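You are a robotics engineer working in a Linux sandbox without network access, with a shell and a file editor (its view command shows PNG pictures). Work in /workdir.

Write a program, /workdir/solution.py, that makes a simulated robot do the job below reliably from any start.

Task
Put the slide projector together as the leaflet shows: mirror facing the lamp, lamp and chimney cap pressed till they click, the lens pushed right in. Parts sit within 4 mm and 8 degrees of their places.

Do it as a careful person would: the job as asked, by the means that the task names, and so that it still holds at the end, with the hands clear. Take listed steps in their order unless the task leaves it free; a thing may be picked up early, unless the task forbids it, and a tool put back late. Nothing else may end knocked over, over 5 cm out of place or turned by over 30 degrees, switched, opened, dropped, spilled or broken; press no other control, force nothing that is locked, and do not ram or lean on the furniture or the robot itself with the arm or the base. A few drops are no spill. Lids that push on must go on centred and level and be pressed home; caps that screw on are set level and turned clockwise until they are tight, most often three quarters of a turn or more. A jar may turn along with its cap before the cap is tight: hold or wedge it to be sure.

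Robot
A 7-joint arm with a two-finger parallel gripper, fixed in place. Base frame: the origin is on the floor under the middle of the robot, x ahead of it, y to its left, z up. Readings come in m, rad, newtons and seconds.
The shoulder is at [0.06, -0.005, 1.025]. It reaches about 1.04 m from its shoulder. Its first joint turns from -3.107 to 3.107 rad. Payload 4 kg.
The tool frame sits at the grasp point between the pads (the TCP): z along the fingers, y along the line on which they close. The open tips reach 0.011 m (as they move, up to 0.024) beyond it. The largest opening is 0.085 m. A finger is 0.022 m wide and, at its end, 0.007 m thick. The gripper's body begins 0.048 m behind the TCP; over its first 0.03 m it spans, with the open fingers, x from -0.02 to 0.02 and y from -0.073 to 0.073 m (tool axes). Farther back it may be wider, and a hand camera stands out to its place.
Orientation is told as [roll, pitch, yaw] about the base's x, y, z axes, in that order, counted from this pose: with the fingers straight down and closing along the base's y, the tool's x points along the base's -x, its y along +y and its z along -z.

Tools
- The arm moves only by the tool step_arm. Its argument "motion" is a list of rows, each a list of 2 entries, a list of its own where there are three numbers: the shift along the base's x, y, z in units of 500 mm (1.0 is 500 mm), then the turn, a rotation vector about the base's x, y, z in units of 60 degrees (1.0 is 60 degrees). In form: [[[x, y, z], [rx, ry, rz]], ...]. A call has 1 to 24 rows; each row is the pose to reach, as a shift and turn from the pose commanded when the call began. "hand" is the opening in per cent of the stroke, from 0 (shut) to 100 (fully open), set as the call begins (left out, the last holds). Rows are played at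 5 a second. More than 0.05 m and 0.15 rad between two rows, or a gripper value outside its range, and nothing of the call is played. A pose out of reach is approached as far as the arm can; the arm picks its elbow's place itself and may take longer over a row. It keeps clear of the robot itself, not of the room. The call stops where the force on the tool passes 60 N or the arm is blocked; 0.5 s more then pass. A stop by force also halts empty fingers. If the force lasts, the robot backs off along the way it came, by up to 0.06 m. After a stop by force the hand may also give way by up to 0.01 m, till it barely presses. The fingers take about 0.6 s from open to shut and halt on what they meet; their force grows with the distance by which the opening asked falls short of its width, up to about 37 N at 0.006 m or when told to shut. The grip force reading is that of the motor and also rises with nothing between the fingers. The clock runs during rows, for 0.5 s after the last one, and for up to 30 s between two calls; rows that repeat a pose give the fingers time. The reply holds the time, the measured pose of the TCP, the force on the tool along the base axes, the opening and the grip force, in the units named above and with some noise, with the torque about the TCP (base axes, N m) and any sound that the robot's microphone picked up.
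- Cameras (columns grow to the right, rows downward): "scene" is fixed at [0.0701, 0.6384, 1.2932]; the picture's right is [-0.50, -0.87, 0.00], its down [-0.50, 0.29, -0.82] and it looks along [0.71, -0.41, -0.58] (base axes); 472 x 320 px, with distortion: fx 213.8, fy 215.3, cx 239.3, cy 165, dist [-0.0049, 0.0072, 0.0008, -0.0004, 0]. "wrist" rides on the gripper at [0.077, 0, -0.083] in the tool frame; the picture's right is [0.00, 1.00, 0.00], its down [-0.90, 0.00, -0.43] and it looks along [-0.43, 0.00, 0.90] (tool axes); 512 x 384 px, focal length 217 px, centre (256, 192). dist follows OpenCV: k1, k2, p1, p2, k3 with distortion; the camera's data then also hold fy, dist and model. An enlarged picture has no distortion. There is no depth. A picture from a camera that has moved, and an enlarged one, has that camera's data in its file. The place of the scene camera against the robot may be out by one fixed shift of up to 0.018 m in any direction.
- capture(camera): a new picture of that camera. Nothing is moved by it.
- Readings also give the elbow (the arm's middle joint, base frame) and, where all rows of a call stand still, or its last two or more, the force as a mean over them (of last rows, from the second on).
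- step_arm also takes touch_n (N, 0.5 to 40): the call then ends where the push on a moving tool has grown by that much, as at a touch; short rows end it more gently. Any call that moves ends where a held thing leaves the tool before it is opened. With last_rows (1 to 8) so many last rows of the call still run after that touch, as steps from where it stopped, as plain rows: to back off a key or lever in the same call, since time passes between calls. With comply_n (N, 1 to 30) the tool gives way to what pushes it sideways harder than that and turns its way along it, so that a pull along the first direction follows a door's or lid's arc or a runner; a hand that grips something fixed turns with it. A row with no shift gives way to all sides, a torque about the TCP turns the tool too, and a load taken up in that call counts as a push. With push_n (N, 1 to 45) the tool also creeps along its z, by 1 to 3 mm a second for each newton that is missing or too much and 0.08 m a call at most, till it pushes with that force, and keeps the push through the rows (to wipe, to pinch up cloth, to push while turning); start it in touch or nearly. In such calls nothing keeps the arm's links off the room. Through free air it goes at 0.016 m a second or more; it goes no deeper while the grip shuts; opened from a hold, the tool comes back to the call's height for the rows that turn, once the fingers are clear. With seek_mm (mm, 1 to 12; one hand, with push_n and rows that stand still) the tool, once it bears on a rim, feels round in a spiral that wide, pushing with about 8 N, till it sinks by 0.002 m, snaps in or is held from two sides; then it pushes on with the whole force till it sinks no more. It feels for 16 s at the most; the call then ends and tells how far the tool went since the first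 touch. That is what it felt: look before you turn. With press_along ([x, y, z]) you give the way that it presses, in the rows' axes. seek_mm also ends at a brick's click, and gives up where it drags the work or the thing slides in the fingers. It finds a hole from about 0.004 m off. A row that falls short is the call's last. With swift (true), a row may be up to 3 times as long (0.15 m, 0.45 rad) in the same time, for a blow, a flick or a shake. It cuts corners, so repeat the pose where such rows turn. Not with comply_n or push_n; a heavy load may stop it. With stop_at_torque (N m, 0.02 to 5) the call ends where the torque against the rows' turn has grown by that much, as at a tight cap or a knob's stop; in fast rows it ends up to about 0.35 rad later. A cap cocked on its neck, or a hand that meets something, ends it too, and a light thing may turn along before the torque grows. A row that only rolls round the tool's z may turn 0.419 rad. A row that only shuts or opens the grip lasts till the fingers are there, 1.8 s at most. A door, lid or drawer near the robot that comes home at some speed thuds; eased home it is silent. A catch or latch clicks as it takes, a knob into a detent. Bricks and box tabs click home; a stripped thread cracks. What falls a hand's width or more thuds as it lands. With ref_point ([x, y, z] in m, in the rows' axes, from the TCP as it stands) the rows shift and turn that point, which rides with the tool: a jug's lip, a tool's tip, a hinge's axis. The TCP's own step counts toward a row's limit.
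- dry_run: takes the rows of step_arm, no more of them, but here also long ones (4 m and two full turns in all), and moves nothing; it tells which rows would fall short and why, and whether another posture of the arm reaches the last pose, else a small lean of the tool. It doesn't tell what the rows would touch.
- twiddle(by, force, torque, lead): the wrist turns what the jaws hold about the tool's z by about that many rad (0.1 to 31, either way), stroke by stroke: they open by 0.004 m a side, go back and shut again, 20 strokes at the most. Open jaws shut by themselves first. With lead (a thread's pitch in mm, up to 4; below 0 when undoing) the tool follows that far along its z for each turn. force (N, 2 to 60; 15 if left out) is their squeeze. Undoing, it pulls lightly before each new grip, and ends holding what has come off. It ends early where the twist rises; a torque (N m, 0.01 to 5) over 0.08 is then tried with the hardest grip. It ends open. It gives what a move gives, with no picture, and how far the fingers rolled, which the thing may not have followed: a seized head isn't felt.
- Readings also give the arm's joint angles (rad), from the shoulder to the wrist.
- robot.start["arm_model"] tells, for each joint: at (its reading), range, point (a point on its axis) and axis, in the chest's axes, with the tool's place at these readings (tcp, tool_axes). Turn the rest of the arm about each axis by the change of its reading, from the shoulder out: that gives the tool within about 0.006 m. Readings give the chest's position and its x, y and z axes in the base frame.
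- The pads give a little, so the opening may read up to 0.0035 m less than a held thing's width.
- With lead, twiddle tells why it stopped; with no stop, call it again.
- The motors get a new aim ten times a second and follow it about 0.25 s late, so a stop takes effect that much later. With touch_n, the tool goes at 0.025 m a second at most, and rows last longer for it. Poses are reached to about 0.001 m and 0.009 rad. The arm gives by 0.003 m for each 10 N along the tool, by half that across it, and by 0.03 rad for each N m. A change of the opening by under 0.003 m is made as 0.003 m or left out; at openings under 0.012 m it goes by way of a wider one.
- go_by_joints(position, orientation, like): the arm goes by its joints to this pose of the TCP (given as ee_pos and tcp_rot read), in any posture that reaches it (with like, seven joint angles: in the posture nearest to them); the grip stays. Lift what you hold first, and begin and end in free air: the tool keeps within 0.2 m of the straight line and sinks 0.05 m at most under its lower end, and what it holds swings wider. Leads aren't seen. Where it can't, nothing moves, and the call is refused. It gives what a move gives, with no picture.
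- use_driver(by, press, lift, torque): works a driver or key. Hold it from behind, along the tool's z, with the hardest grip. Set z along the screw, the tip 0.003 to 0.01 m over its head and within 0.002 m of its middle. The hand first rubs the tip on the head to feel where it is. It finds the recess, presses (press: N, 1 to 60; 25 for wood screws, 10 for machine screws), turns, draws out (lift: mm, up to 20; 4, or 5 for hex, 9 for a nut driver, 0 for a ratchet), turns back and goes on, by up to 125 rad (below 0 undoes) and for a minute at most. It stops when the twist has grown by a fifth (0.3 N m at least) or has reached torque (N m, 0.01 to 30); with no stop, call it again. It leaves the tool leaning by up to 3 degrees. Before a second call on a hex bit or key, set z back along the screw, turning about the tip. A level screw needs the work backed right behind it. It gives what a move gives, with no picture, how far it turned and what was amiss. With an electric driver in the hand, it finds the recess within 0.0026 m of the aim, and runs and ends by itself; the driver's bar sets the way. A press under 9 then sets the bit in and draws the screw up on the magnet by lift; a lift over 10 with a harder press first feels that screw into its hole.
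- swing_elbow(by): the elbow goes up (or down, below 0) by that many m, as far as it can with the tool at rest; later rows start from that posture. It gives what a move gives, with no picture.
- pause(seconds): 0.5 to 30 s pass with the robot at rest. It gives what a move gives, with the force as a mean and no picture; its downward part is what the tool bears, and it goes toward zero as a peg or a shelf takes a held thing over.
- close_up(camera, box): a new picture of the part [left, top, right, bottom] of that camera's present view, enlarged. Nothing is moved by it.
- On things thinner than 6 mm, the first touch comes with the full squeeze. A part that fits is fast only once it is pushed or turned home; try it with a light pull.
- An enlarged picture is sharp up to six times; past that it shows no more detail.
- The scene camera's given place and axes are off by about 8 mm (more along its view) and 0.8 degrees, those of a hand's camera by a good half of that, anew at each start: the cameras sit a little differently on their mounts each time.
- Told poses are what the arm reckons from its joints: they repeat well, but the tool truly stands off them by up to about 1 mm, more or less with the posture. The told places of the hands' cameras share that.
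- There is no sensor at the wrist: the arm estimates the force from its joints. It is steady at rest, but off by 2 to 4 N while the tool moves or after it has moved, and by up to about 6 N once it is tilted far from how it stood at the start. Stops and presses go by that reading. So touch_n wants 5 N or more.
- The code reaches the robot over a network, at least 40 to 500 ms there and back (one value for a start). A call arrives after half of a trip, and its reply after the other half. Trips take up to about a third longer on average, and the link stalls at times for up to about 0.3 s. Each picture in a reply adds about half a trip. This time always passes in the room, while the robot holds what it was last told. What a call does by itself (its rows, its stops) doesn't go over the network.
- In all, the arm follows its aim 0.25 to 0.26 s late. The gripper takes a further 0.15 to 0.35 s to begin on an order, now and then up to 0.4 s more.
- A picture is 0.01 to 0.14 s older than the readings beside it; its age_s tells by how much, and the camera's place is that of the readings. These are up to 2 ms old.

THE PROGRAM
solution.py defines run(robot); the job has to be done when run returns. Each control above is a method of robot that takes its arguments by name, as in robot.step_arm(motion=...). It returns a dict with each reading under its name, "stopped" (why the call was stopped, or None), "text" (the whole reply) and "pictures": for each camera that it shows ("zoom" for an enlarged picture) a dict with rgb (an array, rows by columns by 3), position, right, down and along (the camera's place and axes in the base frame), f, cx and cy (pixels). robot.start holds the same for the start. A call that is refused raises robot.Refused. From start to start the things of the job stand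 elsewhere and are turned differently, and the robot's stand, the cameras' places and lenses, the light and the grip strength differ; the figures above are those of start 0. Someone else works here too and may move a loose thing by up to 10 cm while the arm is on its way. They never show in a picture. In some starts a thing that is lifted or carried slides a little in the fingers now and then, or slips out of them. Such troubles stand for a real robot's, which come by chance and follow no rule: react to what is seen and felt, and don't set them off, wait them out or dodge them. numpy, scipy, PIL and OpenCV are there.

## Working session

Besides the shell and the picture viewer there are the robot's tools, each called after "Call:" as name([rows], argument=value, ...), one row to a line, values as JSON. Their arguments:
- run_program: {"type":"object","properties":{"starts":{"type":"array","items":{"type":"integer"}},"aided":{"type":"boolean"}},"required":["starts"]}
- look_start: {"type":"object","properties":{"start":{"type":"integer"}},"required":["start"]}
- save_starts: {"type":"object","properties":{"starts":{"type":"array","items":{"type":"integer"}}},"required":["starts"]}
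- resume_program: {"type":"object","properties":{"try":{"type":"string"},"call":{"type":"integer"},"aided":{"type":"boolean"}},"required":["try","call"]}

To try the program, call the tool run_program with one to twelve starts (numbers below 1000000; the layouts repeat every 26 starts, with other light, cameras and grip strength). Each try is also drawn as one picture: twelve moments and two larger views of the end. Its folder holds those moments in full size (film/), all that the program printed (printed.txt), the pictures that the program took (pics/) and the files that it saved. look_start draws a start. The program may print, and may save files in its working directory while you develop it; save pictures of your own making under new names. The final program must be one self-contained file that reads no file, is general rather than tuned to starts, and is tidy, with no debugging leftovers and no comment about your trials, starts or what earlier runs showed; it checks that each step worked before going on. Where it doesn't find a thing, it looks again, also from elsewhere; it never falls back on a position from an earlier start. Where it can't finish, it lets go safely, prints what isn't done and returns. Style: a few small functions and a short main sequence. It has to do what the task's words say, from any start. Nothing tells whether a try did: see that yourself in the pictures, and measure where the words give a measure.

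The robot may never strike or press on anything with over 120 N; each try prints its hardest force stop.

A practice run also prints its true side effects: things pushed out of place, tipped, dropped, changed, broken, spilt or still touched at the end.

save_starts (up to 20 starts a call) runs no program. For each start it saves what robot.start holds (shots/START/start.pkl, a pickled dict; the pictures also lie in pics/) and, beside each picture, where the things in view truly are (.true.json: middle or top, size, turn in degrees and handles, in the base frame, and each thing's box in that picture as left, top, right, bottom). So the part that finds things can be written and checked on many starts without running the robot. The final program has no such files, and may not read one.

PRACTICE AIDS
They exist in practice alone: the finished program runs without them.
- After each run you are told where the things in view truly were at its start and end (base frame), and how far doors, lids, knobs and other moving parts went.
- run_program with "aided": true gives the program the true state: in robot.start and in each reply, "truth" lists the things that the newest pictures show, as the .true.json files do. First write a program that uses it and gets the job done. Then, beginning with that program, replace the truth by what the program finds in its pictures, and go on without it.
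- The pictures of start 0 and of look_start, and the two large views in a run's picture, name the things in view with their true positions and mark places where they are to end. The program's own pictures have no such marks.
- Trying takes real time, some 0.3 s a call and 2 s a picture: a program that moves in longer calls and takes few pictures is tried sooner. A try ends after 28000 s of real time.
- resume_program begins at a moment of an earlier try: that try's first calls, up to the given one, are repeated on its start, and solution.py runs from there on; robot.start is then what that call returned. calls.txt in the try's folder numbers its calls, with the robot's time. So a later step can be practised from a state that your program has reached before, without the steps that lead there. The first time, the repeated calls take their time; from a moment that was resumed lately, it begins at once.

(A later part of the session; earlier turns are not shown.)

```bash
cd /workdir; ls; wc src/*; cat src/a_geom.py
```

```text
col.py
col2.py
data.py
dbg1.py
e1.py
e2.py
e3.py
grip0.py
kin.py
lib0.py
lib1.py
m1.png
m2.png
mb.png
mc.png
meas.py
meas2.py
meas3.py
meas4.py
meas5.py
meas6.py
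meas7.py
meas8.py
meas9.py
mh.png
mk.sh
ml.png
mo.png
mont.py
mount13.pkl
ms.png
ortho.py
pics
runs
shots
solution.py
src
start0
tab.py
tab2.py
vis0.py
vt.py
  159   870  6434 src/a_geom.py
   68   494  3683 src/b_models.py
  219  1440 11445 src/c_vision.py
   89   553  4075 src/d_arm.py
  535  3357 25637 total
"""Assembles the slide projector, guided by the wrist camera.

Lengths are in mm, angles in rad, and poses are 4 x 4 matrices in the robot's base frame.
"""
from collections import namedtuple
from functools import cached_property, lru_cache
from itertools import product

import cv2
import numpy as np
from numpy.linalg import inv, norm
from scipy.ndimage import map_coordinates
from scipy.spatial.transform import Rotation

X, Y, Z = np.eye(3)
DEG = np.pi / 180


class Trouble(Exception):
    """A step did not go as it should."""


# ---------------------------------------------------------------- geometry

def pose(shift=(0, 0, 0), turn=(0, 0, 0)):
    """The pose with this shift and this rotation (a rotation vector or a matrix)."""
    T = np.eye(4)
    T[:3, 3] = shift
    T[:3, :3] = Rotation.from_rotvec(turn).as_matrix() if np.ndim(turn) == 1 else turn
    return T


def turned(axis, degrees):
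    return pose(turn=axis * degrees * DEG)


def apply(T, points):
    return np.asarray(points) @ T[:3, :3].T + T[:3, 3]


def nudge(T, change):
    """T, shifted by change[:3] and turned about its own origin by change[3:]."""
    return pose(T[:3, 3] + change[:3], Rotation.from_rotvec(change[3:]).as_matrix() @ T[:3, :3])


def change(A, B):
    """The nudge that takes A to B."""
    return np.r_[B[:3, 3] - A[:3, 3], Rotation.from_matrix(B[:3, :3] @ A[:3, :3].T).as_rotvec()]


def unit(v):
    return v / np.maximum(norm(v, axis=-1, keepdims=True), 1e-9)


def span(size, middle=0):
    return middle - size / 2, middle + size / 2


# A convex solid. Each row of its edges holds a point, the edge's direction there, the normals
# of the two faces that meet in it, and its kind: a box's edge, a rim, or a round side's contour.
Solid = namedtuple("Solid", "colour corners planes edges")
EDGE, RIM, CONTOUR = range(3)


def edge_rows(points, along, normal_a, normal_b, kind):
    vectors = np.broadcast_arrays(points, along, normal_a, normal_b)
    return np.column_stack([*vectors, np.full(len(points), kind)])


def line(a, b, normal_a, normal_b, kind=RIM):
    a, b = np.array([a, b], float)
    length = norm(b - a)
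    steps = np.linspace(0.8, length - 0.8, max(2, int(length / 2.5)))[:, None]
    return edge_rows(a + steps * unit(b - a), unit(b - a), normal_a, normal_b, kind)


def circle(count, phase=0):
    angles = (np.arange(count) + phase) * 2 * np.pi / count
    return np.column_stack([np.cos(angles), np.sin(angles), np.zeros(count)])


def box(colour, *limits):
    limits, axes, edges = np.sort(np.array(limits, float)), np.eye(3), []
    for k, a, b in product(range(3), (0, 1), (0, 1)):
        i, j = (k + 1) % 3, (k + 2) % 3
        ends = limits[i, a] * axes[i] + limits[j, b] * axes[j] + np.outer(limits[k], axes[k])
        edges.append(line(*ends, (2 * a - 1) * axes[i], (2 * b - 1) * axes[j], EDGE))
    planes = np.column_stack([np.vstack([axes, -axes]), np.r_[-limits[:, 1], limits[:, 0]]])
    return Solid(colour, np.array(list(product(*limits))), planes, np.vstack(edges))


def lathe(colour, *profile, x=0):
    """The solid that a profile of (radius, z) sweeps round an upright axis at this x."""
    profile, out = np.array(profile, float), circle(48)
    slopes = unit(np.diff(profile, axis=0))
    normals = np.vstack([(0, -1), slopes[:, ::-1] * (1, -1), (0, 1)])

    def swept(v, ring=out):
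        return v[0] * ring + v[1] * Z

    edges = [edge_rows(x * X + swept(p), np.cross(Z, out), swept(a), swept(b), RIM)
             for p, a, b in zip(profile, normals, normals[1:])]
    planes = [(0, 0, -1, profile[0, 1]), (0, 0, 1, -profile[-1, 1])]
    for p, q, slope, normal in zip(profile, profile[1:], slopes, normals[1:]):
        sides = [swept(normal, circle(48, phase)) for phase in (-0.5, 0.5)]
        for point in np.linspace(p, q, 2 * max(1, int(norm(q - p) / 2)) + 1)[1::2]:
            edges.append(edge_rows(x * X + swept(point), swept(slope), *sides, CONTOUR))
        facing, touching = swept(normal, circle(12)), x * X + swept(p, 0.966 * circle(12))
        planes.extend(np.column_stack([facing, -np.sum(facing * touching, 1)]))
    corners = np.vstack([x * X + swept(p) for p in profile])
    return Solid(colour, corners, np.array(planes), np.vstack(edges))


def slot(x, y, z):
    """The rim of an oblong opening in a top face."""
    corners = [(x[0], y[0], z), (x[1], y[0], z), (x[1], y[1], z), (x[0], y[1], z)]
    return np.vstack([line(corners[i - 1], corners[i], Z, Z) for i in range(4)])


def bore(middle, radius, normal):
    """The rim of a round opening."""
    out = circle(48)[:, :2] @ [np.roll(normal, 1), np.cross(normal, np.roll(normal, 1))]
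    return edge_rows(middle + radius * out, np.cross(normal, out), normal, normal, RIM)


def placed(T, solid):
    edges = solid.edges.copy()
    edges[:, :12] = (edges[:, :12].reshape(-1, 3) @ T[:3, :3].T).reshape(-1, 12)
    edges[:, :3] += T[:3, 3]
    return Solid(solid.colour, apply(T, solid.corners), solid.planes @ inv(T), edges)


class Shape:
    """A body made of convex solids, with the edges that a camera can see on it."""

    def __init__(self, *solids, rims=()):
        self.solids = solids
        self.corners = np.vstack([solid.corners for solid in solids])
        self.low, self.high = self.corners.min(0), self.corners.max(0)
        self.middle = (self.low + self.high) / 2
        edges = np.vstack([solid.edges for solid in solids] + list(rims))
        points, a, b, kind = edges[:, :3], edges[:, 6:9], edges[:, 9:12], edges[:, 12]
        bare = np.min([self.distance(points + 0.2 * d) for d in (a + b, a - b, b - a)], 0) > 0
        self.edges = edges[bare | (kind != EDGE)]
        self.cloud = self.edges[np.unique(self.edges[:, :3] // 6, axis=0, return_index=True)[1], :3]

    def distance(self, points):
        """How far the points lie outside the body (below 0: inside)."""
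        return np.min([(points @ s.planes[:, :3].T + s.planes[:, 3]).max(1) for s in self.solids], 0)

    def hides(self, eye, points):
        """Which of the points the body hides from the eye."""
        hidden = np.zeros(len(points), bool)
        for solid in self.solids:
            rate = (points - eye) @ solid.planes[:, :3].T + 1e-9
            crossing = -(solid.planes @ np.append(eye, 1) + 0.1) / rate
            enters = np.where(rate < 0, crossing, 0).max(1, initial=0)
            hidden |= enters < np.where(rate > 0, crossing, 1).min(1, initial=1)
        return hidden
```

```bash
cd /workdir; cat src/b_models.py
```

```text
# ---------------------------------------------------------------- the kit and the gripper

TABLE = 740.0
DECK = 23.2  # the top of the projector's base
SLOTS = {"mirror": -100, "rear condenser": -30, "heat filter": -2, "front condenser": 26}


def plate(colour):
    return Shape(box(colour, span(7.7), span(49.3), (0, 70.3)),
                 rims=[bore((side * 3.85, 0, 45.9), 20.1, side * X) for side in (-1, 1)])


BASE = Shape(
    box("slate", span(250), span(103.8), (2, DECK)),
    box("slate", (85.4, 124.7), span(51.2), (DECK, 83)),
    *[box("steel", (-112, 39), span(5.7, y), (DECK, 29)) for y in (-33.7, 33.7)],
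    rims=[*[slot(span(8.9, x), span(50.9), DECK) for x in SLOTS.values()],
          slot(span(13.1, 66), span(51.2), DECK), bore((-66, 0, DECK), 11.3, Z),
          bore((85.4, 0, 53.3), 16.7, -X), bore((124.7, 0, 53.3), 16.9, X)])
HOOD = Shape(box("slate", span(158.3), span(79.7), (0, 69.3)),
             lathe("slate", (18.1, 69.3), (18.1, 89.4), x=-29.6),
             rims=[bore((-29.6, 0, 89.4), 15.5, Z), bore((79.2, 0, 29.8), 19.8, X)])
CARRIER = Shape(box("red", span(11.9), span(50, 31), (0, 16)),
                box("red", span(11.9), span(125.2), (16, 28.6)),
                *[box("red", span(11.9), y, (28.6, 57.4)) for y in ((-62.6, -50.1), span(24), (50.1, 62.6))])
LAMP = Shape(lathe("steel", (9.5, 0), (11, 1.5), (11, 20)),
             lathe("white", (11.3, 20), (12.5, 23), (12.5, 60)),
             lathe("black", (12.5, 60), (12.4, 65.8), (4.9, 71)))
CAP = Shape(lathe("black", (14.5, 0), (14.5, 7.5)), lathe("black", (23.9, 7.5), (23.9, 18.4), (16, 23)))
LENS = Shape(lathe("steel", (14.2, 0), (16, 2), (16, 38.2)), lathe("black", (19.7, 38.2), (19.7, 57.3)))
SLIDE = Shape(box("white", span(3), span(49.6), (0, 49.5)))
OPTICS_BLOCK = Shape(box("wood", span(199.2), span(79.7), (0, 19.6)), rims=[bore((77.8, 0, 19.6), 11.4, Z)])
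SLIDE_BLOCK = Shape(box("wood", span(199.9), span(110.1), (0, 19.4)))
LEAFLET = Shape(placed(turned(Y, 26.5), box("white", (0, 3), span(421), (0, 297))),
                placed(pose(193 * X) @ turned(Y, -30), box(None, (-3, 0), span(400), (0, 200))))

DOWN = pose(turn=np.diag([-1.0, 1.0, -1.0]))  # the tool with its fingers straight down
FULL_OPENING = 85.3


def tip_depth(opening):
    """How far the fingertips reach beyond the TCP."""
    return np.sqrt(57.5 ** 2 - (opening / 2 - 5.7) ** 2) - 33


def pad_marks():
    """The pale sides of the two open pads, by which the camera finds its place on the hand."""
    tip, half = tip_depth(FULL_OPENING), FULL_OPENING / 2
    sides = [box(None, (10.9, 11), (k * (half + 1.45), k * (half + 6.6)), (tip - 36.9, tip - 3)) for k in (-1, 1)]
    return Shape(*sides, rims=[line((-10.8, y, tip - 36), (-10.8, y, tip - 3), X, X) for y in (-half, half)])


@lru_cache(maxsize=None)
def gripper(opening):
    """The two pads, then the rest of the hand and the wrist, in the tool frame."""
    tip, half = tip_depth(opening), opening / 2
    fingers = [(11, 0, 7, 0, 37.5), (11, 7, 13, 7, 38), (13.5, 2, 20, 38, 45), (13.5, 2, 33, 45, 60)]
    solids = [box("black", span(2 * x), (side * (half + y0), side * (half + y1)), (tip - z0, tip - z1))
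              for x, y0, y1, z0, z1 in fingers for side in (-1, 1)]
    return Shape(*solids,
                 box("black", span(39), span(opening + 30), (tip - 41, -50)),
                 box("black", span(39), span(150), (-48, -90)),
                 lathe("black", (47, -360), (47, -130), (39, -125), (39, -75)),
                 box("black", (-58, -37), span(40), (-72, -118)),
                 box("black", (20, 105), span(32), (-73, -117)),
                 box("black", (38, 92), span(90), (-130, -165)))
```

```bash
cd /workdir; cat src/c_vision.py
```

```text
# ---------------------------------------------------------------- seeing

# The ranges of log(red / green), log(blue / green) and log(green), relative to the table top.
COLOURS = {
    "table": ((-0.05, 0.08), (-0.25, 0.12), (-0.5, 0.5)),
    "slate": ((-0.24, -0.08), (0.12, 0.45), (-1.4, -0.25)),
    "black": ((-0.05, 0.2), (-0.05, 0.45), (-4, -1.05)),
    "white": ((-0.08, 0.08), (0.16, 0.4), (-0.45, 1)),
    "steel": ((-0.08, 0.08), (0.12, 0.4), (-0.8, 1)),
    "gold": ((0.05, 0.6), (-1.5, -0.25), (-1.4, 0.5)),
    "green": ((-1.5, -0.24), (-0.5, 0.1), (-1.5, 0.3)),
    "red": ((0.45, 3), (-0.4, 0.5), (-2.5, 0)),
    "wood": ((0.11, 0.35), (-0.3, 0.15), (-1, 0.2)),
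}
RANDOM = np.random.default_rng(0)


def spread(shift, degrees, frame=np.eye(4)):
    """How far a pose may be out, along and about the axes of a frame: columns of nudges."""
    sizes = np.r_[np.broadcast_to(shift, 3), np.broadcast_to(degrees, 3) * DEG]
    return np.kron(np.eye(2), frame[:3, :3]) * sizes


def picture_pose(picture):
    axes = np.column_stack([picture[key] for key in ("right", "down", "along")])
    return pose(np.array(picture["position"]) * 1000, Rotation.from_matrix(axes).as_matrix())


class Camera:
    """The wrist camera: its told and its true place on the tool, and how it shows the table."""

    def __init__(self, picture, tool):
        self.told = self.mount = inv(tool) @ picture_pose(picture)
        self.focus, self.centre = picture["f"], np.array([picture["cx"], picture["cy"]])
        self.balance(picture["rgb"])

    def balance(self, rgb):
        rgb = rgb.reshape(-1, 3) + 8.0
        self.table_rgb = np.median(rgb[(rgb[:, 2] < 0.78 * rgb[:, 1]) & (rgb[:, 1] > 60)], 0)


class View:
    """One picture of the wrist camera."""

    def __init__(self, camera, picture, opening):
        self.camera, self.tool = camera, picture_pose(picture) @ inv(camera.told)
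        self.focus, self.centre = picture["f"], np.array([picture["cx"], picture["cy"]])
        self.image = cv2.GaussianBlur(np.float32((picture["rgb"] + 8.0) / camera.table_rgb), (0, 0), 0.7)
        self.size = np.array(self.image.shape[1::-1])
        self.clear = np.pad(np.ones(self.size[::-1] - 8, np.uint8), 4)
        for solid in gripper(round(opening)).solids[:10] if opening is not None else ():
            outline = cv2.convexHull(np.int32(self.project(apply(self.tool, solid.corners)).clip(-5000, 5000)))
            cv2.fillConvexPoly(self.clear, outline, 0)
        self.clear = cv2.erode(self.clear, np.ones((5, 5), np.uint8))

    @property
    def pose(self):
        return self.tool @ self.camera.mount

    @cached_property
    def colours(self):
        """For each pixel, how well it fits each of COLOURS."""
        red, green, blue = np.log(self.image).transpose(2, 0, 1)
        seen = np.dstack([red - green, blue - green, green])
        outside = [(seen - seen.clip(*np.transpose(r))) / (0.03, 0.05, 0.15) for r in COLOURS.values()]
        return np.exp(-np.sum(np.square(outside), -1))

    def project(self, points):
        local = apply(inv(self.pose), points)
        return self.centre + self.focus * local[..., :2] / np.maximum(local[..., 2:], 5)

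    def pixels(self, points):
        """The rows and columns at which the points lie."""
        spots = self.project(points).clip(0, self.size - 1).astype(int)
        return spots[..., 1], spots[..., 0]


@lru_cache(maxsize=None)
def probes(shape):
    """Points on the shape's skin and points just outside its edges: (point, two normals, colour)."""
    skin, halo = [], []
    for solid in (solid for solid in shape.solids if solid.colour):
        colour, middle = list(COLOURS).index(solid.colour), solid.corners.mean(0)
        count = int(8 + norm(np.ptp(solid.corners, axis=0)) ** 0.85)
        rays = RANDOM.dirichlet(np.full(len(solid.corners), 2 / len(solid.corners)), count) @ solid.corners - middle
        rate = rays @ solid.planes[:, :3].T / -(solid.planes @ np.append(middle, 1))
        normals = solid.planes[rate.argmax(1), :3]
        skin.append(edge_rows(middle + rays / rate.max(1)[:, None], normals, normals, normals, colour))
        edges = solid.edges[RANDOM.choice(len(solid.edges), count * (1 + 3 * (len(solid.corners) > 8)))]
        outside = edges[:, :3] + 5 * unit(edges[:, 6:9] + edges[:, 9:12])
        halo.append(np.column_stack([outside, edges[:, 3:12], np.full(len(edges), colour)]))
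    skin, halo = np.vstack(skin), np.vstack(halo)
    return skin[shape.distance(skin[:, :3] + skin[:, 6:9]) > 0], halo[shape.distance(halo[:, :3]) > 2]


def resemblance(views, shape, poses):
    """For each pose, how well the pictures show the shape's colours there and not round it."""
    skin, halo = probes(shape)
    rows, is_skin = np.vstack([skin, halo]), np.arange(len(skin) + len(halo)) < len(skin)
    points = rows[:, :3] @ poses[:, :3, :3].transpose(0, 2, 1) + poses[:, None, :3, 3]
    seen, alike = np.zeros((2, len(poses), len(rows)))
    for view in views:
        eye = np.einsum("nij,ni->nj", poses[:, :3, :3], view.pose[:3, 3] - poses[:, :3, 3])
        a, b = (unit(eye - shape.middle) @ rows[:, k:k + 3].T for k in (6, 9))
        pixels = view.pixels(points)
        weight = np.where(is_skin, a.clip(0), a * b < 0) * view.clear[pixels]
        seen += weight
        alike += weight * view.colours[(rows[:, 12].astype(int), *pixels)]
    inner, outer = (alike[:, k].sum(1) / (seen[:, k].sum(1) + 0.04 * k.sum()) for k in (is_skin, ~is_skin))
    return inner * (1 - 0.8 * outer)


def visible_edges(view, shape, T, others):
    """The shape's edge points in sight, in the base frame, and the edges' directions there."""
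    edges, eye = shape.edges, view.pose[:3, 3]
    sight = unit(apply(inv(T), eye) - edges[:, :3])
    a, b = np.sum(sight * edges[:, 6:9], 1), np.sum(sight * edges[:, 9:12], 1)
    edges = edges[np.where(edges[:, 12] == CONTOUR, a * b < 0, np.maximum(a, b) > 0.15)]
    edges = edges[view.clear[view.pixels(apply(T, edges[:, :3]))] > 0]
    for body, B in [(shape, T), *others]:
        edges = edges[~body.hides(apply(inv(B), eye), apply(inv(B) @ T, edges[:, :3]))]
    return apply(T, edges[:, :3]), edges[:, 3:6] @ T[:3, :3].T


def nearest_edges(view, spots, across, reach):
    """How many pixels across from each spot the picture has an edge, and how plain it is."""
    steps = np.arange(-np.ceil(reach) - 1.5, np.ceil(reach) + 2, 0.5)
    columns, rows = (spots[:, None] + steps[:, None] * across[:, None] - 0.5).transpose(2, 0, 1)
    values = np.sqrt([map_coordinates(view.image[..., k], [rows, columns], order=1, mode="nearest") for k in range(3)])
    slope = norm(values[..., 2:] - values[..., :-2], axis=0)
    before, here, after, steps = slope[:, :-2], slope[:, 1:-1], slope[:, 2:], steps[2:-2]
    merit = ((here >= after) & (here > before)) * np.sqrt(here) * np.exp(-(steps / reach) ** 2)
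    best = np.arange(len(spots)), merit.argmax(1)
    between = 0.25 * (before - after)[best] / np.minimum((before - 2 * here + after)[best], -1e-9)
    return steps[best[1]] + between.clip(-0.25, 0.25), (merit[best] > 0) * ((here[best] - 0.012) / 0.04).clip(0, 1)


def evidence(view, shape, T, reach, others=()):
    """Compares the shape's edges at T with the picture's, up to reach mm away.

    Gives the normal equations (6 x 7) for a nudge of T, and each edge point's agreement.
    """
    points, along = visible_edges(view, shape, T, others)
    if len(points) < 4:
        return np.zeros((6, 7)), np.zeros(0)
    spots, local = view.project(points), apply(inv(view.pose), points)
    across = unit(view.project(points + 0.1 * along) - spots)[:, ::-1] * (1, -1)
    scale = view.focus / max(local[:, 2].mean(), 50)
    reach = max(reach, 1.5 / scale)
    miss, plainness = nearest_edges(view, spots, across, reach * scale)
    slope = np.column_stack([across, -np.sum(across * local[:, :2], 1) / local[:, 2]])
    slope = slope * view.focus / scale / local[:, 2:] @ view.pose[:3, :3].T
    rows = np.column_stack([slope, np.cross(points - T[:3, 3], slope), miss / scale])
    agreement = plainness / (1 + (miss / scale / (0.5 * reach)) ** 2) ** 2
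    return rows[:, :6].T * agreement @ rows / reach ** 2, agreement


def fit(views, shape, T, freedom, others=(), reaches=(4, 3, 2, 2, 1.4, 1, 0.8, 0.8)):
    """Moves the shape from T onto the pictures' edges; gives its pose and the edges' agreement."""
    start, stiffness = T, inv(freedom @ freedom.T)
    for reach in reaches:
        equations, agreement = zip(*[evidence(view, shape, T, reach, others) for view in views])
        total = sum(equations) + np.column_stack([stiffness, stiffness @ change(T, start)])
        T = nudge(T, np.linalg.solve(total[:, :6], total[:, 6]))
    agreement = np.concatenate(agreement)
    return T, agreement.sum() / (len(agreement) + 5)


def scatter(T, freedom, count):
    """T and so many poses round it."""
    nudges = np.vstack([np.zeros(6), RANDOM.normal(size=(count, 6)) @ freedom.T])
    poses = np.repeat(T[None], count + 1, 0)
    poses[:, :3, 3] += nudges[:, :3]
    poses[:, :3, :3] = Rotation.from_rotvec(nudges[:, 3:]).as_matrix() @ T[:3, :3]
    return poses


def search(views, shape, guesses, freedom, others=(), tries=8):
    """The best pose near any of the guesses, first by colour, then by edges: (merit, pose)."""
    scores = np.concatenate([resemblance(views, shape, part) for part in np.array_split(guesses, len(guesses) // 2000 + 1)])
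    found = [(0, None)]
    while len(found) <= tries and scores.max() > 0.1:
        T = guesses[scores.argmax()]
        scores[norm((guesses - T) @ np.diag([50, 50, 50, 1]), axis=(1, 2)) < 35] = 0
        for size in (1, 0.7, 0.4):
            poses = scatter(T, freedom * size, 60)
            T = poses[resemblance(views, shape, poses).argmax()]
        T, agreement = fit(views, shape, T, freedom, others)
        found.append((agreement * resemblance(views, shape, T[None])[0] ** 0.5, T))
    return max(found, key=lambda pair: pair[0])


def find_pads(view):
    """Sets the camera's place on the tool from a picture of the open pads."""
    pads, freedom = pad_marks(), spread(6, 0.2)
    starts = [view.tool @ pose(shift) for shift in product((-8, -4, 0, 4, 8), (-8, -4, 0, 4, 8), (-5, 5))]
    T, agreement = max((fit([view], pads, T, freedom) for T in starts), key=lambda pair: pair[1])
    if agreement > 0.5:
        view.camera.mount = inv(T) @ view.pose
    return agreement


def calibrate(pad_view, views, T):
    """Refines the camera's place on the tool together with the base's pose T, which it gives."""
    camera, pads = pad_view.camera, pad_marks()
    freedom = np.r_[5, 5, 5, np.array([0.02, 0.02, 3]) * DEG, 5, 5, 5, np.full(3, 0.5 * DEG)]
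    for reach in (3, 2, 2, 1.5, 1.5, 1, 1, 0.8, 0.8):
        total = np.column_stack([np.diag(freedom ** -2), np.zeros(12)])
        for view, shape, at in [(pad_view, pads, pad_view.tool), *[(view, BASE, T) for view in views]]:
            equations, _ = evidence(view, shape, at, reach)
            R, lever = view.tool[:3, :3], at[:3, 3] - view.pose[:3, 3]
            by_camera = -np.block([[R, np.cross(R.T, lever).T], [0 * R, R]])
            effect = np.hstack([np.eye(6) * (shape is BASE), by_camera])
            total += effect.T @ np.column_stack([equations[:, :6] @ effect, equations[:, 6]])
        step = np.linalg.solve(total[:, :12], total[:, 12])
        T, camera.mount = nudge(T, step[:6]), nudge(camera.mount, step[6:])
    return T
```

```bash
cd /workdir; cat src/d_arm.py; cat mk.sh; cat dbg1.py; cat vt.py; cat data.py; cat e3.py
```

```text
# ---------------------------------------------------------------- moving the arm

SHOULDER, UPPER_ARM, FOREARM, HAND = np.array([60, 0, 1025.0]), 420.8, 314.3, 309.5


def joints(T):
    """The elbow's and the three wrist angles for these tool poses, with the elbow up."""
    wrist = T[..., :3, 3] - HAND * T[..., :3, 2] - SHOULDER
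    bend = (norm(wrist, axis=-1) ** 2 - UPPER_ARM ** 2 - FOREARM ** 2) / (2 * UPPER_ARM * FOREARM)
    elbow = np.arccos(np.clip(bend, -1, 1))
    drop = np.arctan2(UPPER_ARM * np.sin(elbow), FOREARM + UPPER_ARM * np.cos(elbow))[..., None]
    side = unit(np.cross(Z, wrist))
    fore = np.cos(drop) * unit(wrist) + np.sin(drop) * np.cross(side, unit(wrist))
    M = np.stack([np.cross(side, fore), side, fore], -2) @ T[..., :3, :3]
    return (elbow, np.arctan2(M[..., 1, 2], M[..., 0, 2]), np.arccos(np.clip(M[..., 2, 2], -1, 1)),
            np.arctan2(M[..., 2, 1], M[..., 2, 0]))


def slack(T):
    """How far (rad) the arm stays from the limits of its reach; below 0 it is out of reach."""
    elbow, roll, pitch, _ = joints(T)
    return np.min([elbow - 0.3, 2.45 - elbow, 2.4 - abs(roll), pitch - 0.3, 1.97 - pitch], 0)


def lean_and_yaw(T):
    """The tool's lean from straight down (a rotation vector), and its yaw before leaning."""
    axis = np.cross(-Z, T[:3, 2])
    lean = unit(axis) * np.arctan2(norm(axis), -T[2, 2])
    upright = pose(turn=-lean) @ T @ DOWN
    return lean, np.arctan2(upright[1, 0], upright[0, 0])


def glide(A, B, spin, stride=40):
    """The poses from A to B. They turn the way round that suits the last joint, now at spin."""
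    (lean_a, yaw_a), (lean_b, yaw_b) = lean_and_yaw(A), lean_and_yaw(B)
    shift = B[:3, 3] - A[:3, 3]

    def poses(turn):
        count = max(norm(shift) / stride, (norm(lean_b - lean_a) + abs(turn)) / 0.14)
        return np.array([pose(A[:3, 3] + t * shift, lean_a + t * (lean_b - lean_a))
                         @ pose(turn=(yaw_a + t * turn) * Z) @ DOWN
                         for t in np.linspace(0, 1, int(count) + 2)])

    turn = (yaw_b - yaw_a + np.pi) % (2 * np.pi) - np.pi
    end = np.unwrap(np.r_[spin, joints(poses(turn))[3]])[-1]
    winding = np.round(end / (2 * np.pi)) * 2 * np.pi if abs(end) > np.pi + 0.1 or abs(turn) > 0.3 else 0
    return poses(turn - winding)[1:], end - winding


class Arm:
    """The robot, in mm and pose matrices."""

    def __init__(self, robot):
        self.robot = robot
        self.aim = None
        self.take(robot.start)

    def take(self, reply, aim=None):
        """Notes a reply. The aim is kept where the tool stands on it as nearly as it can."""
        self.reply = reply
        turn = Rotation.from_euler("xyz", reply["tcp_rot"]).as_matrix()
        self.pose = pose(np.array(reply["ee_pos"]) * 1000, turn) @ DOWN
        limit = np.repeat([0.6, 0.005], 3)
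        self.aim = self.pose if aim is None else nudge(self.pose, np.clip(change(self.pose, aim), -limit, limit))
        self.width = reply["grip_width"] * 1000
        self.spin = reply["joint angles"][6]
        return reply

    def play(self, poses, **options):
        """Plays one call's rows; tells whether it ran to its end."""
        rows = [change(self.aim, T) for T in poses]
        motion = [[list(row[:3] / 500), list(row[3:] / (60 * DEG))] for row in rows]
        reply = self.take(self.robot.step_arm(motion=motion, **options), poses[-1])
        if "out of reach" in reply["text"]:
            raise Trouble("a pose was out of reach")
        return not reply["stopped"]

    def move(self, *goals, stride=40, **options):
        """Goes through the goals in straight lines; tells whether it got there unstopped."""
        rows, at, spin = [], self.aim, self.spin
        for goal in goals:
            leg, spin = glide(at, goal, spin, stride)
            rows, at = rows + list(leg), goal
        return all(self.play(part, **options) for part in np.array_split(rows, (len(rows) + 19) // 20))

    def grip(self, opening):
        self.play([self.aim] * 2, hand=float(np.clip(opening / FULL_OPENING * 100, 0, 100)))
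cat src/a_geom.py src/b_models.py src/d_arm.py dbg1.py $1 > solution.py

import pickle
def sh(a,t=''):
    r=a.reply
    extra=[l for l in r['text'].split('\n') if l.split(':')[0] not in ('time_s','ee_pos','tcp_rot','contact_force','torque','grip_width','grasp_force','joint angles','elbow','chest position','chest axes') and not l.startswith('joints allow')]
    print(t,r['time_s'],np.round(np.array(r['ee_pos'])*1e3,1),r['tcp_rot'],'F',r['contact_force'],'M',r['torque'],'w',r['grip_width'],r['grasp_force'],extra,np.round(r['joint angles'],1))
def on(x,y,z,yaw): return pose((x,y,z),(0,0,yaw*DEG))
def up(M,d): return pose((0,0,d))@M
SH=[]
def pic(a,name=None,box=(128,130,384,322)):
    r=a.robot.close_up(camera='wrist',box=list(box))
    SH.append(dict(pic=r['pictures']['zoom'],last={k:v for k,v in a.reply.items() if k!='pictures'},truth=r.get('truth')))
    pickle.dump(SH,open('shots.pkl','wb'))
    for t in r.get('truth') or []:
        if name and name in t['name'] and 'block' not in t['name']: print('   T',len(SH)-1,t['name'],t['centre'],t['yaw'],t['tilt'])
def at(M,z): N=M.copy(); N[2,3]=z; return N
def over(a,M,h=930,**kw): return a.move(at(a.pose,max(h,a.pose[2,3])),at(M,h),**kw)
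def grasp(c,w,inset,yaw,tilt): return pose(c)@turned(Z,yaw)@DOWN@turned(Y,tilt)@pose((0,0,inset-tip_depth(w)))
B=on(584.67,60.57,740,-91.8)
import atexit,builtins,io
_log=open('log.txt','w')
def print(*a,**k): builtins.print(*a,file=_log,flush=True,**k)
import os,time,sys
os.environ['OMP_NUM_THREADS']=os.environ['OPENBLAS_NUM_THREADS']='1'
for f in ('a_geom','b_models','c_vision'): exec(open(f'src/{f}.py').read())
from data import *
np.set_printoptions(precision=2,suppress=True,linewidth=160)
def toolpose(l): return pose(np.array(l['ee_pos'])*1e3,Rotation.from_euler('xyz',l['tcp_rot']).as_matrix())@DOWN
def draw(view,items,sc=1):
    im=(255*np.clip(view.image[...,::-1]*[.5,.7,.78],0,1)**0.8).astype(np.uint8); im=cv2.resize(im,None,fx=sc,fy=sc,interpolation=cv2.INTER_CUBIC)
    for k,(sh,T) in enumerate(items):
        P,_=visible_edges(view,sh,T,items[:k]+items[k+1:])
        for u,v in view.project(P)*sc-0.5: cv2.circle(im,(int(u*16),int(v*16)),8,(255,0,255),-1,cv2.LINE_AA,4)
    return im
def anywhere(views,shape,rests,step=10,turns=24):
    xy=np.array(list(product(np.arange(300,1150,step),np.arange(-750,750,step),[TABLE])),float); out=[]
    cols=[list(COLOURS).index(s.colour) for s in shape.solids if s.colour]
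    for rest in rests:
        c=apply(rest,shape.corners); low=c[:,2].min(); mid=apply(rest,shape.middle)
        P=xy+(mid[2]-low)*Z
        like=sum(cv2.blur(v.colours[cols].max(0),(3,3))[v.pixels(P)]*v.clear[v.pixels(P)] for v in views)/(sum(v.clear[v.pixels(P)] for v in views)+0.01)
        P=P[like>0.45]
        for a in np.arange(turns)*360/turns:
            T=np.repeat((turned(Z,a)@pose(-mid)@rest)[None],len(P),0); T[:,:3,3]+=P; out.append(T)
    return np.concatenate(out)
def yaw(T): return np.degrees(np.arctan2(T[1,0],T[0,0]))
if __name__=='__main__':
  for s in STARTS:
    S=load(s); TT=truths(S); cam=Camera(S[1]['pic'],toolpose(S[1]['last']))
    t0=time.time(); pv=View(cam,S[3]['pic'],None); q=find_pads(pv); print(s,'pads',round(q,2),change(cam.told,cam.mount)*[1,1,1,57,57,57],round(time.time()-t0,1))
    V=[View(cam,S[i]['pic'],85) for i in range(3)]; items=[]
    for n,sh,rests,kw in (('projector base',BASE,[np.eye(4)],{}),('lamp hood',HOOD,[np.eye(4)],{}),('optics block',OPTICS_BLOCK,[np.eye(4)],{}),('slide block',SLIDE_BLOCK,[np.eye(4)],{}),('chimney cap',CAP,[np.eye(4)],dict(turns=1)),('projector lamp',LAMP,[turned(Y,90)],{})):
        t0=time.time(); G=anywhere(V,sh,rests,**kw); m,T=search(V,sh,G,spread((4,4,.5),(.1,.1,5)),items)
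        t=TT[n][0]; items.append((sh,T))
        print(f'   {n:16s}',len(G),round(m,2),round(resemblance(V,sh,T[None])[0],2),apply(T,sh.middle)[:2]-np.array(t['centre'][:2])*1e3,round((yaw(T)-t['yaw']+180)%360-180,1),round(time.time()-t0,1))
    W=[View(cam,S[i]['pic'],85) for i in (4,5,6)]; T=calibrate(pv,V+W,items[0][1]); t=TT['projector base'][0]
    print('   cal',change(cam.told,cam.mount)*[1,1,1,57,57,57],T[:3,3]-[*np.array(t['centre'][:2])*1e3,740],[round(fit([w],BASE,T,spread(.01,.01))[1],2) for w in W])
import pickle,numpy as np
STARTS=(2,4,14,18,23,31,32)
def load(s): return pickle.load(open(f'/workdir/runs/017_start{s}/shots.pkl','rb'))
def truths(S):
    T={}
    for sh in S:
        for t in sh['truth'] or []:
            l=T.setdefault(t['name'],[])
            if not any(np.allclose(t['centre'],q['centre'],atol=0.004) for q in l): l.append(t)
    return T
CAMERA=pose((76.8,0,-82.6),np.array([[0,1,0],[-0.9024,0,-0.4307],[-0.4307,0,0.9024]]).T)
def full(a):
    r=a.robot.capture(camera='wrist')
    SH.append(dict(pic=r['pictures']['wrist'],last={k:v for k,v in a.reply.items() if k!='pictures'},truth=r.get('truth')))
def run(robot):
    a=Arm(robot)
    a.move(at(a.pose,1080))
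    for x,y in ((470,-260),(490,0),(470,260)):
        T=pose((x,y,1130))@turned(Z,y/14)@turned(Y,-30)@turned(Z,180)@DOWN@pose((-77,0,0))
        T=pose((x,y,1250))@turned(Z,y/14)@turned(Y,-30)@turned(Z,180)@DOWN@pose(-CAMERA[:3,3])
        a.move(T,hand=100); sh(a); full(a)
    pic(a,box=(128,192,384,384))
    t=[t for s in SH for t in s['truth'] if t['name']=='projector base'][0]
    c=np.array(t['centre'])*1000; az=np.degrees(np.arctan2(c[1],c[0]-60))
    for d in (-80,0,80):
        T=pose((min(c[0],700),c[1],900))@turned(Z,az)@turned(Y,-10)@turned(Z,180+d)@DOWN
        a.move(T); sh(a); pic(a,box=(64,32,448,320))
```

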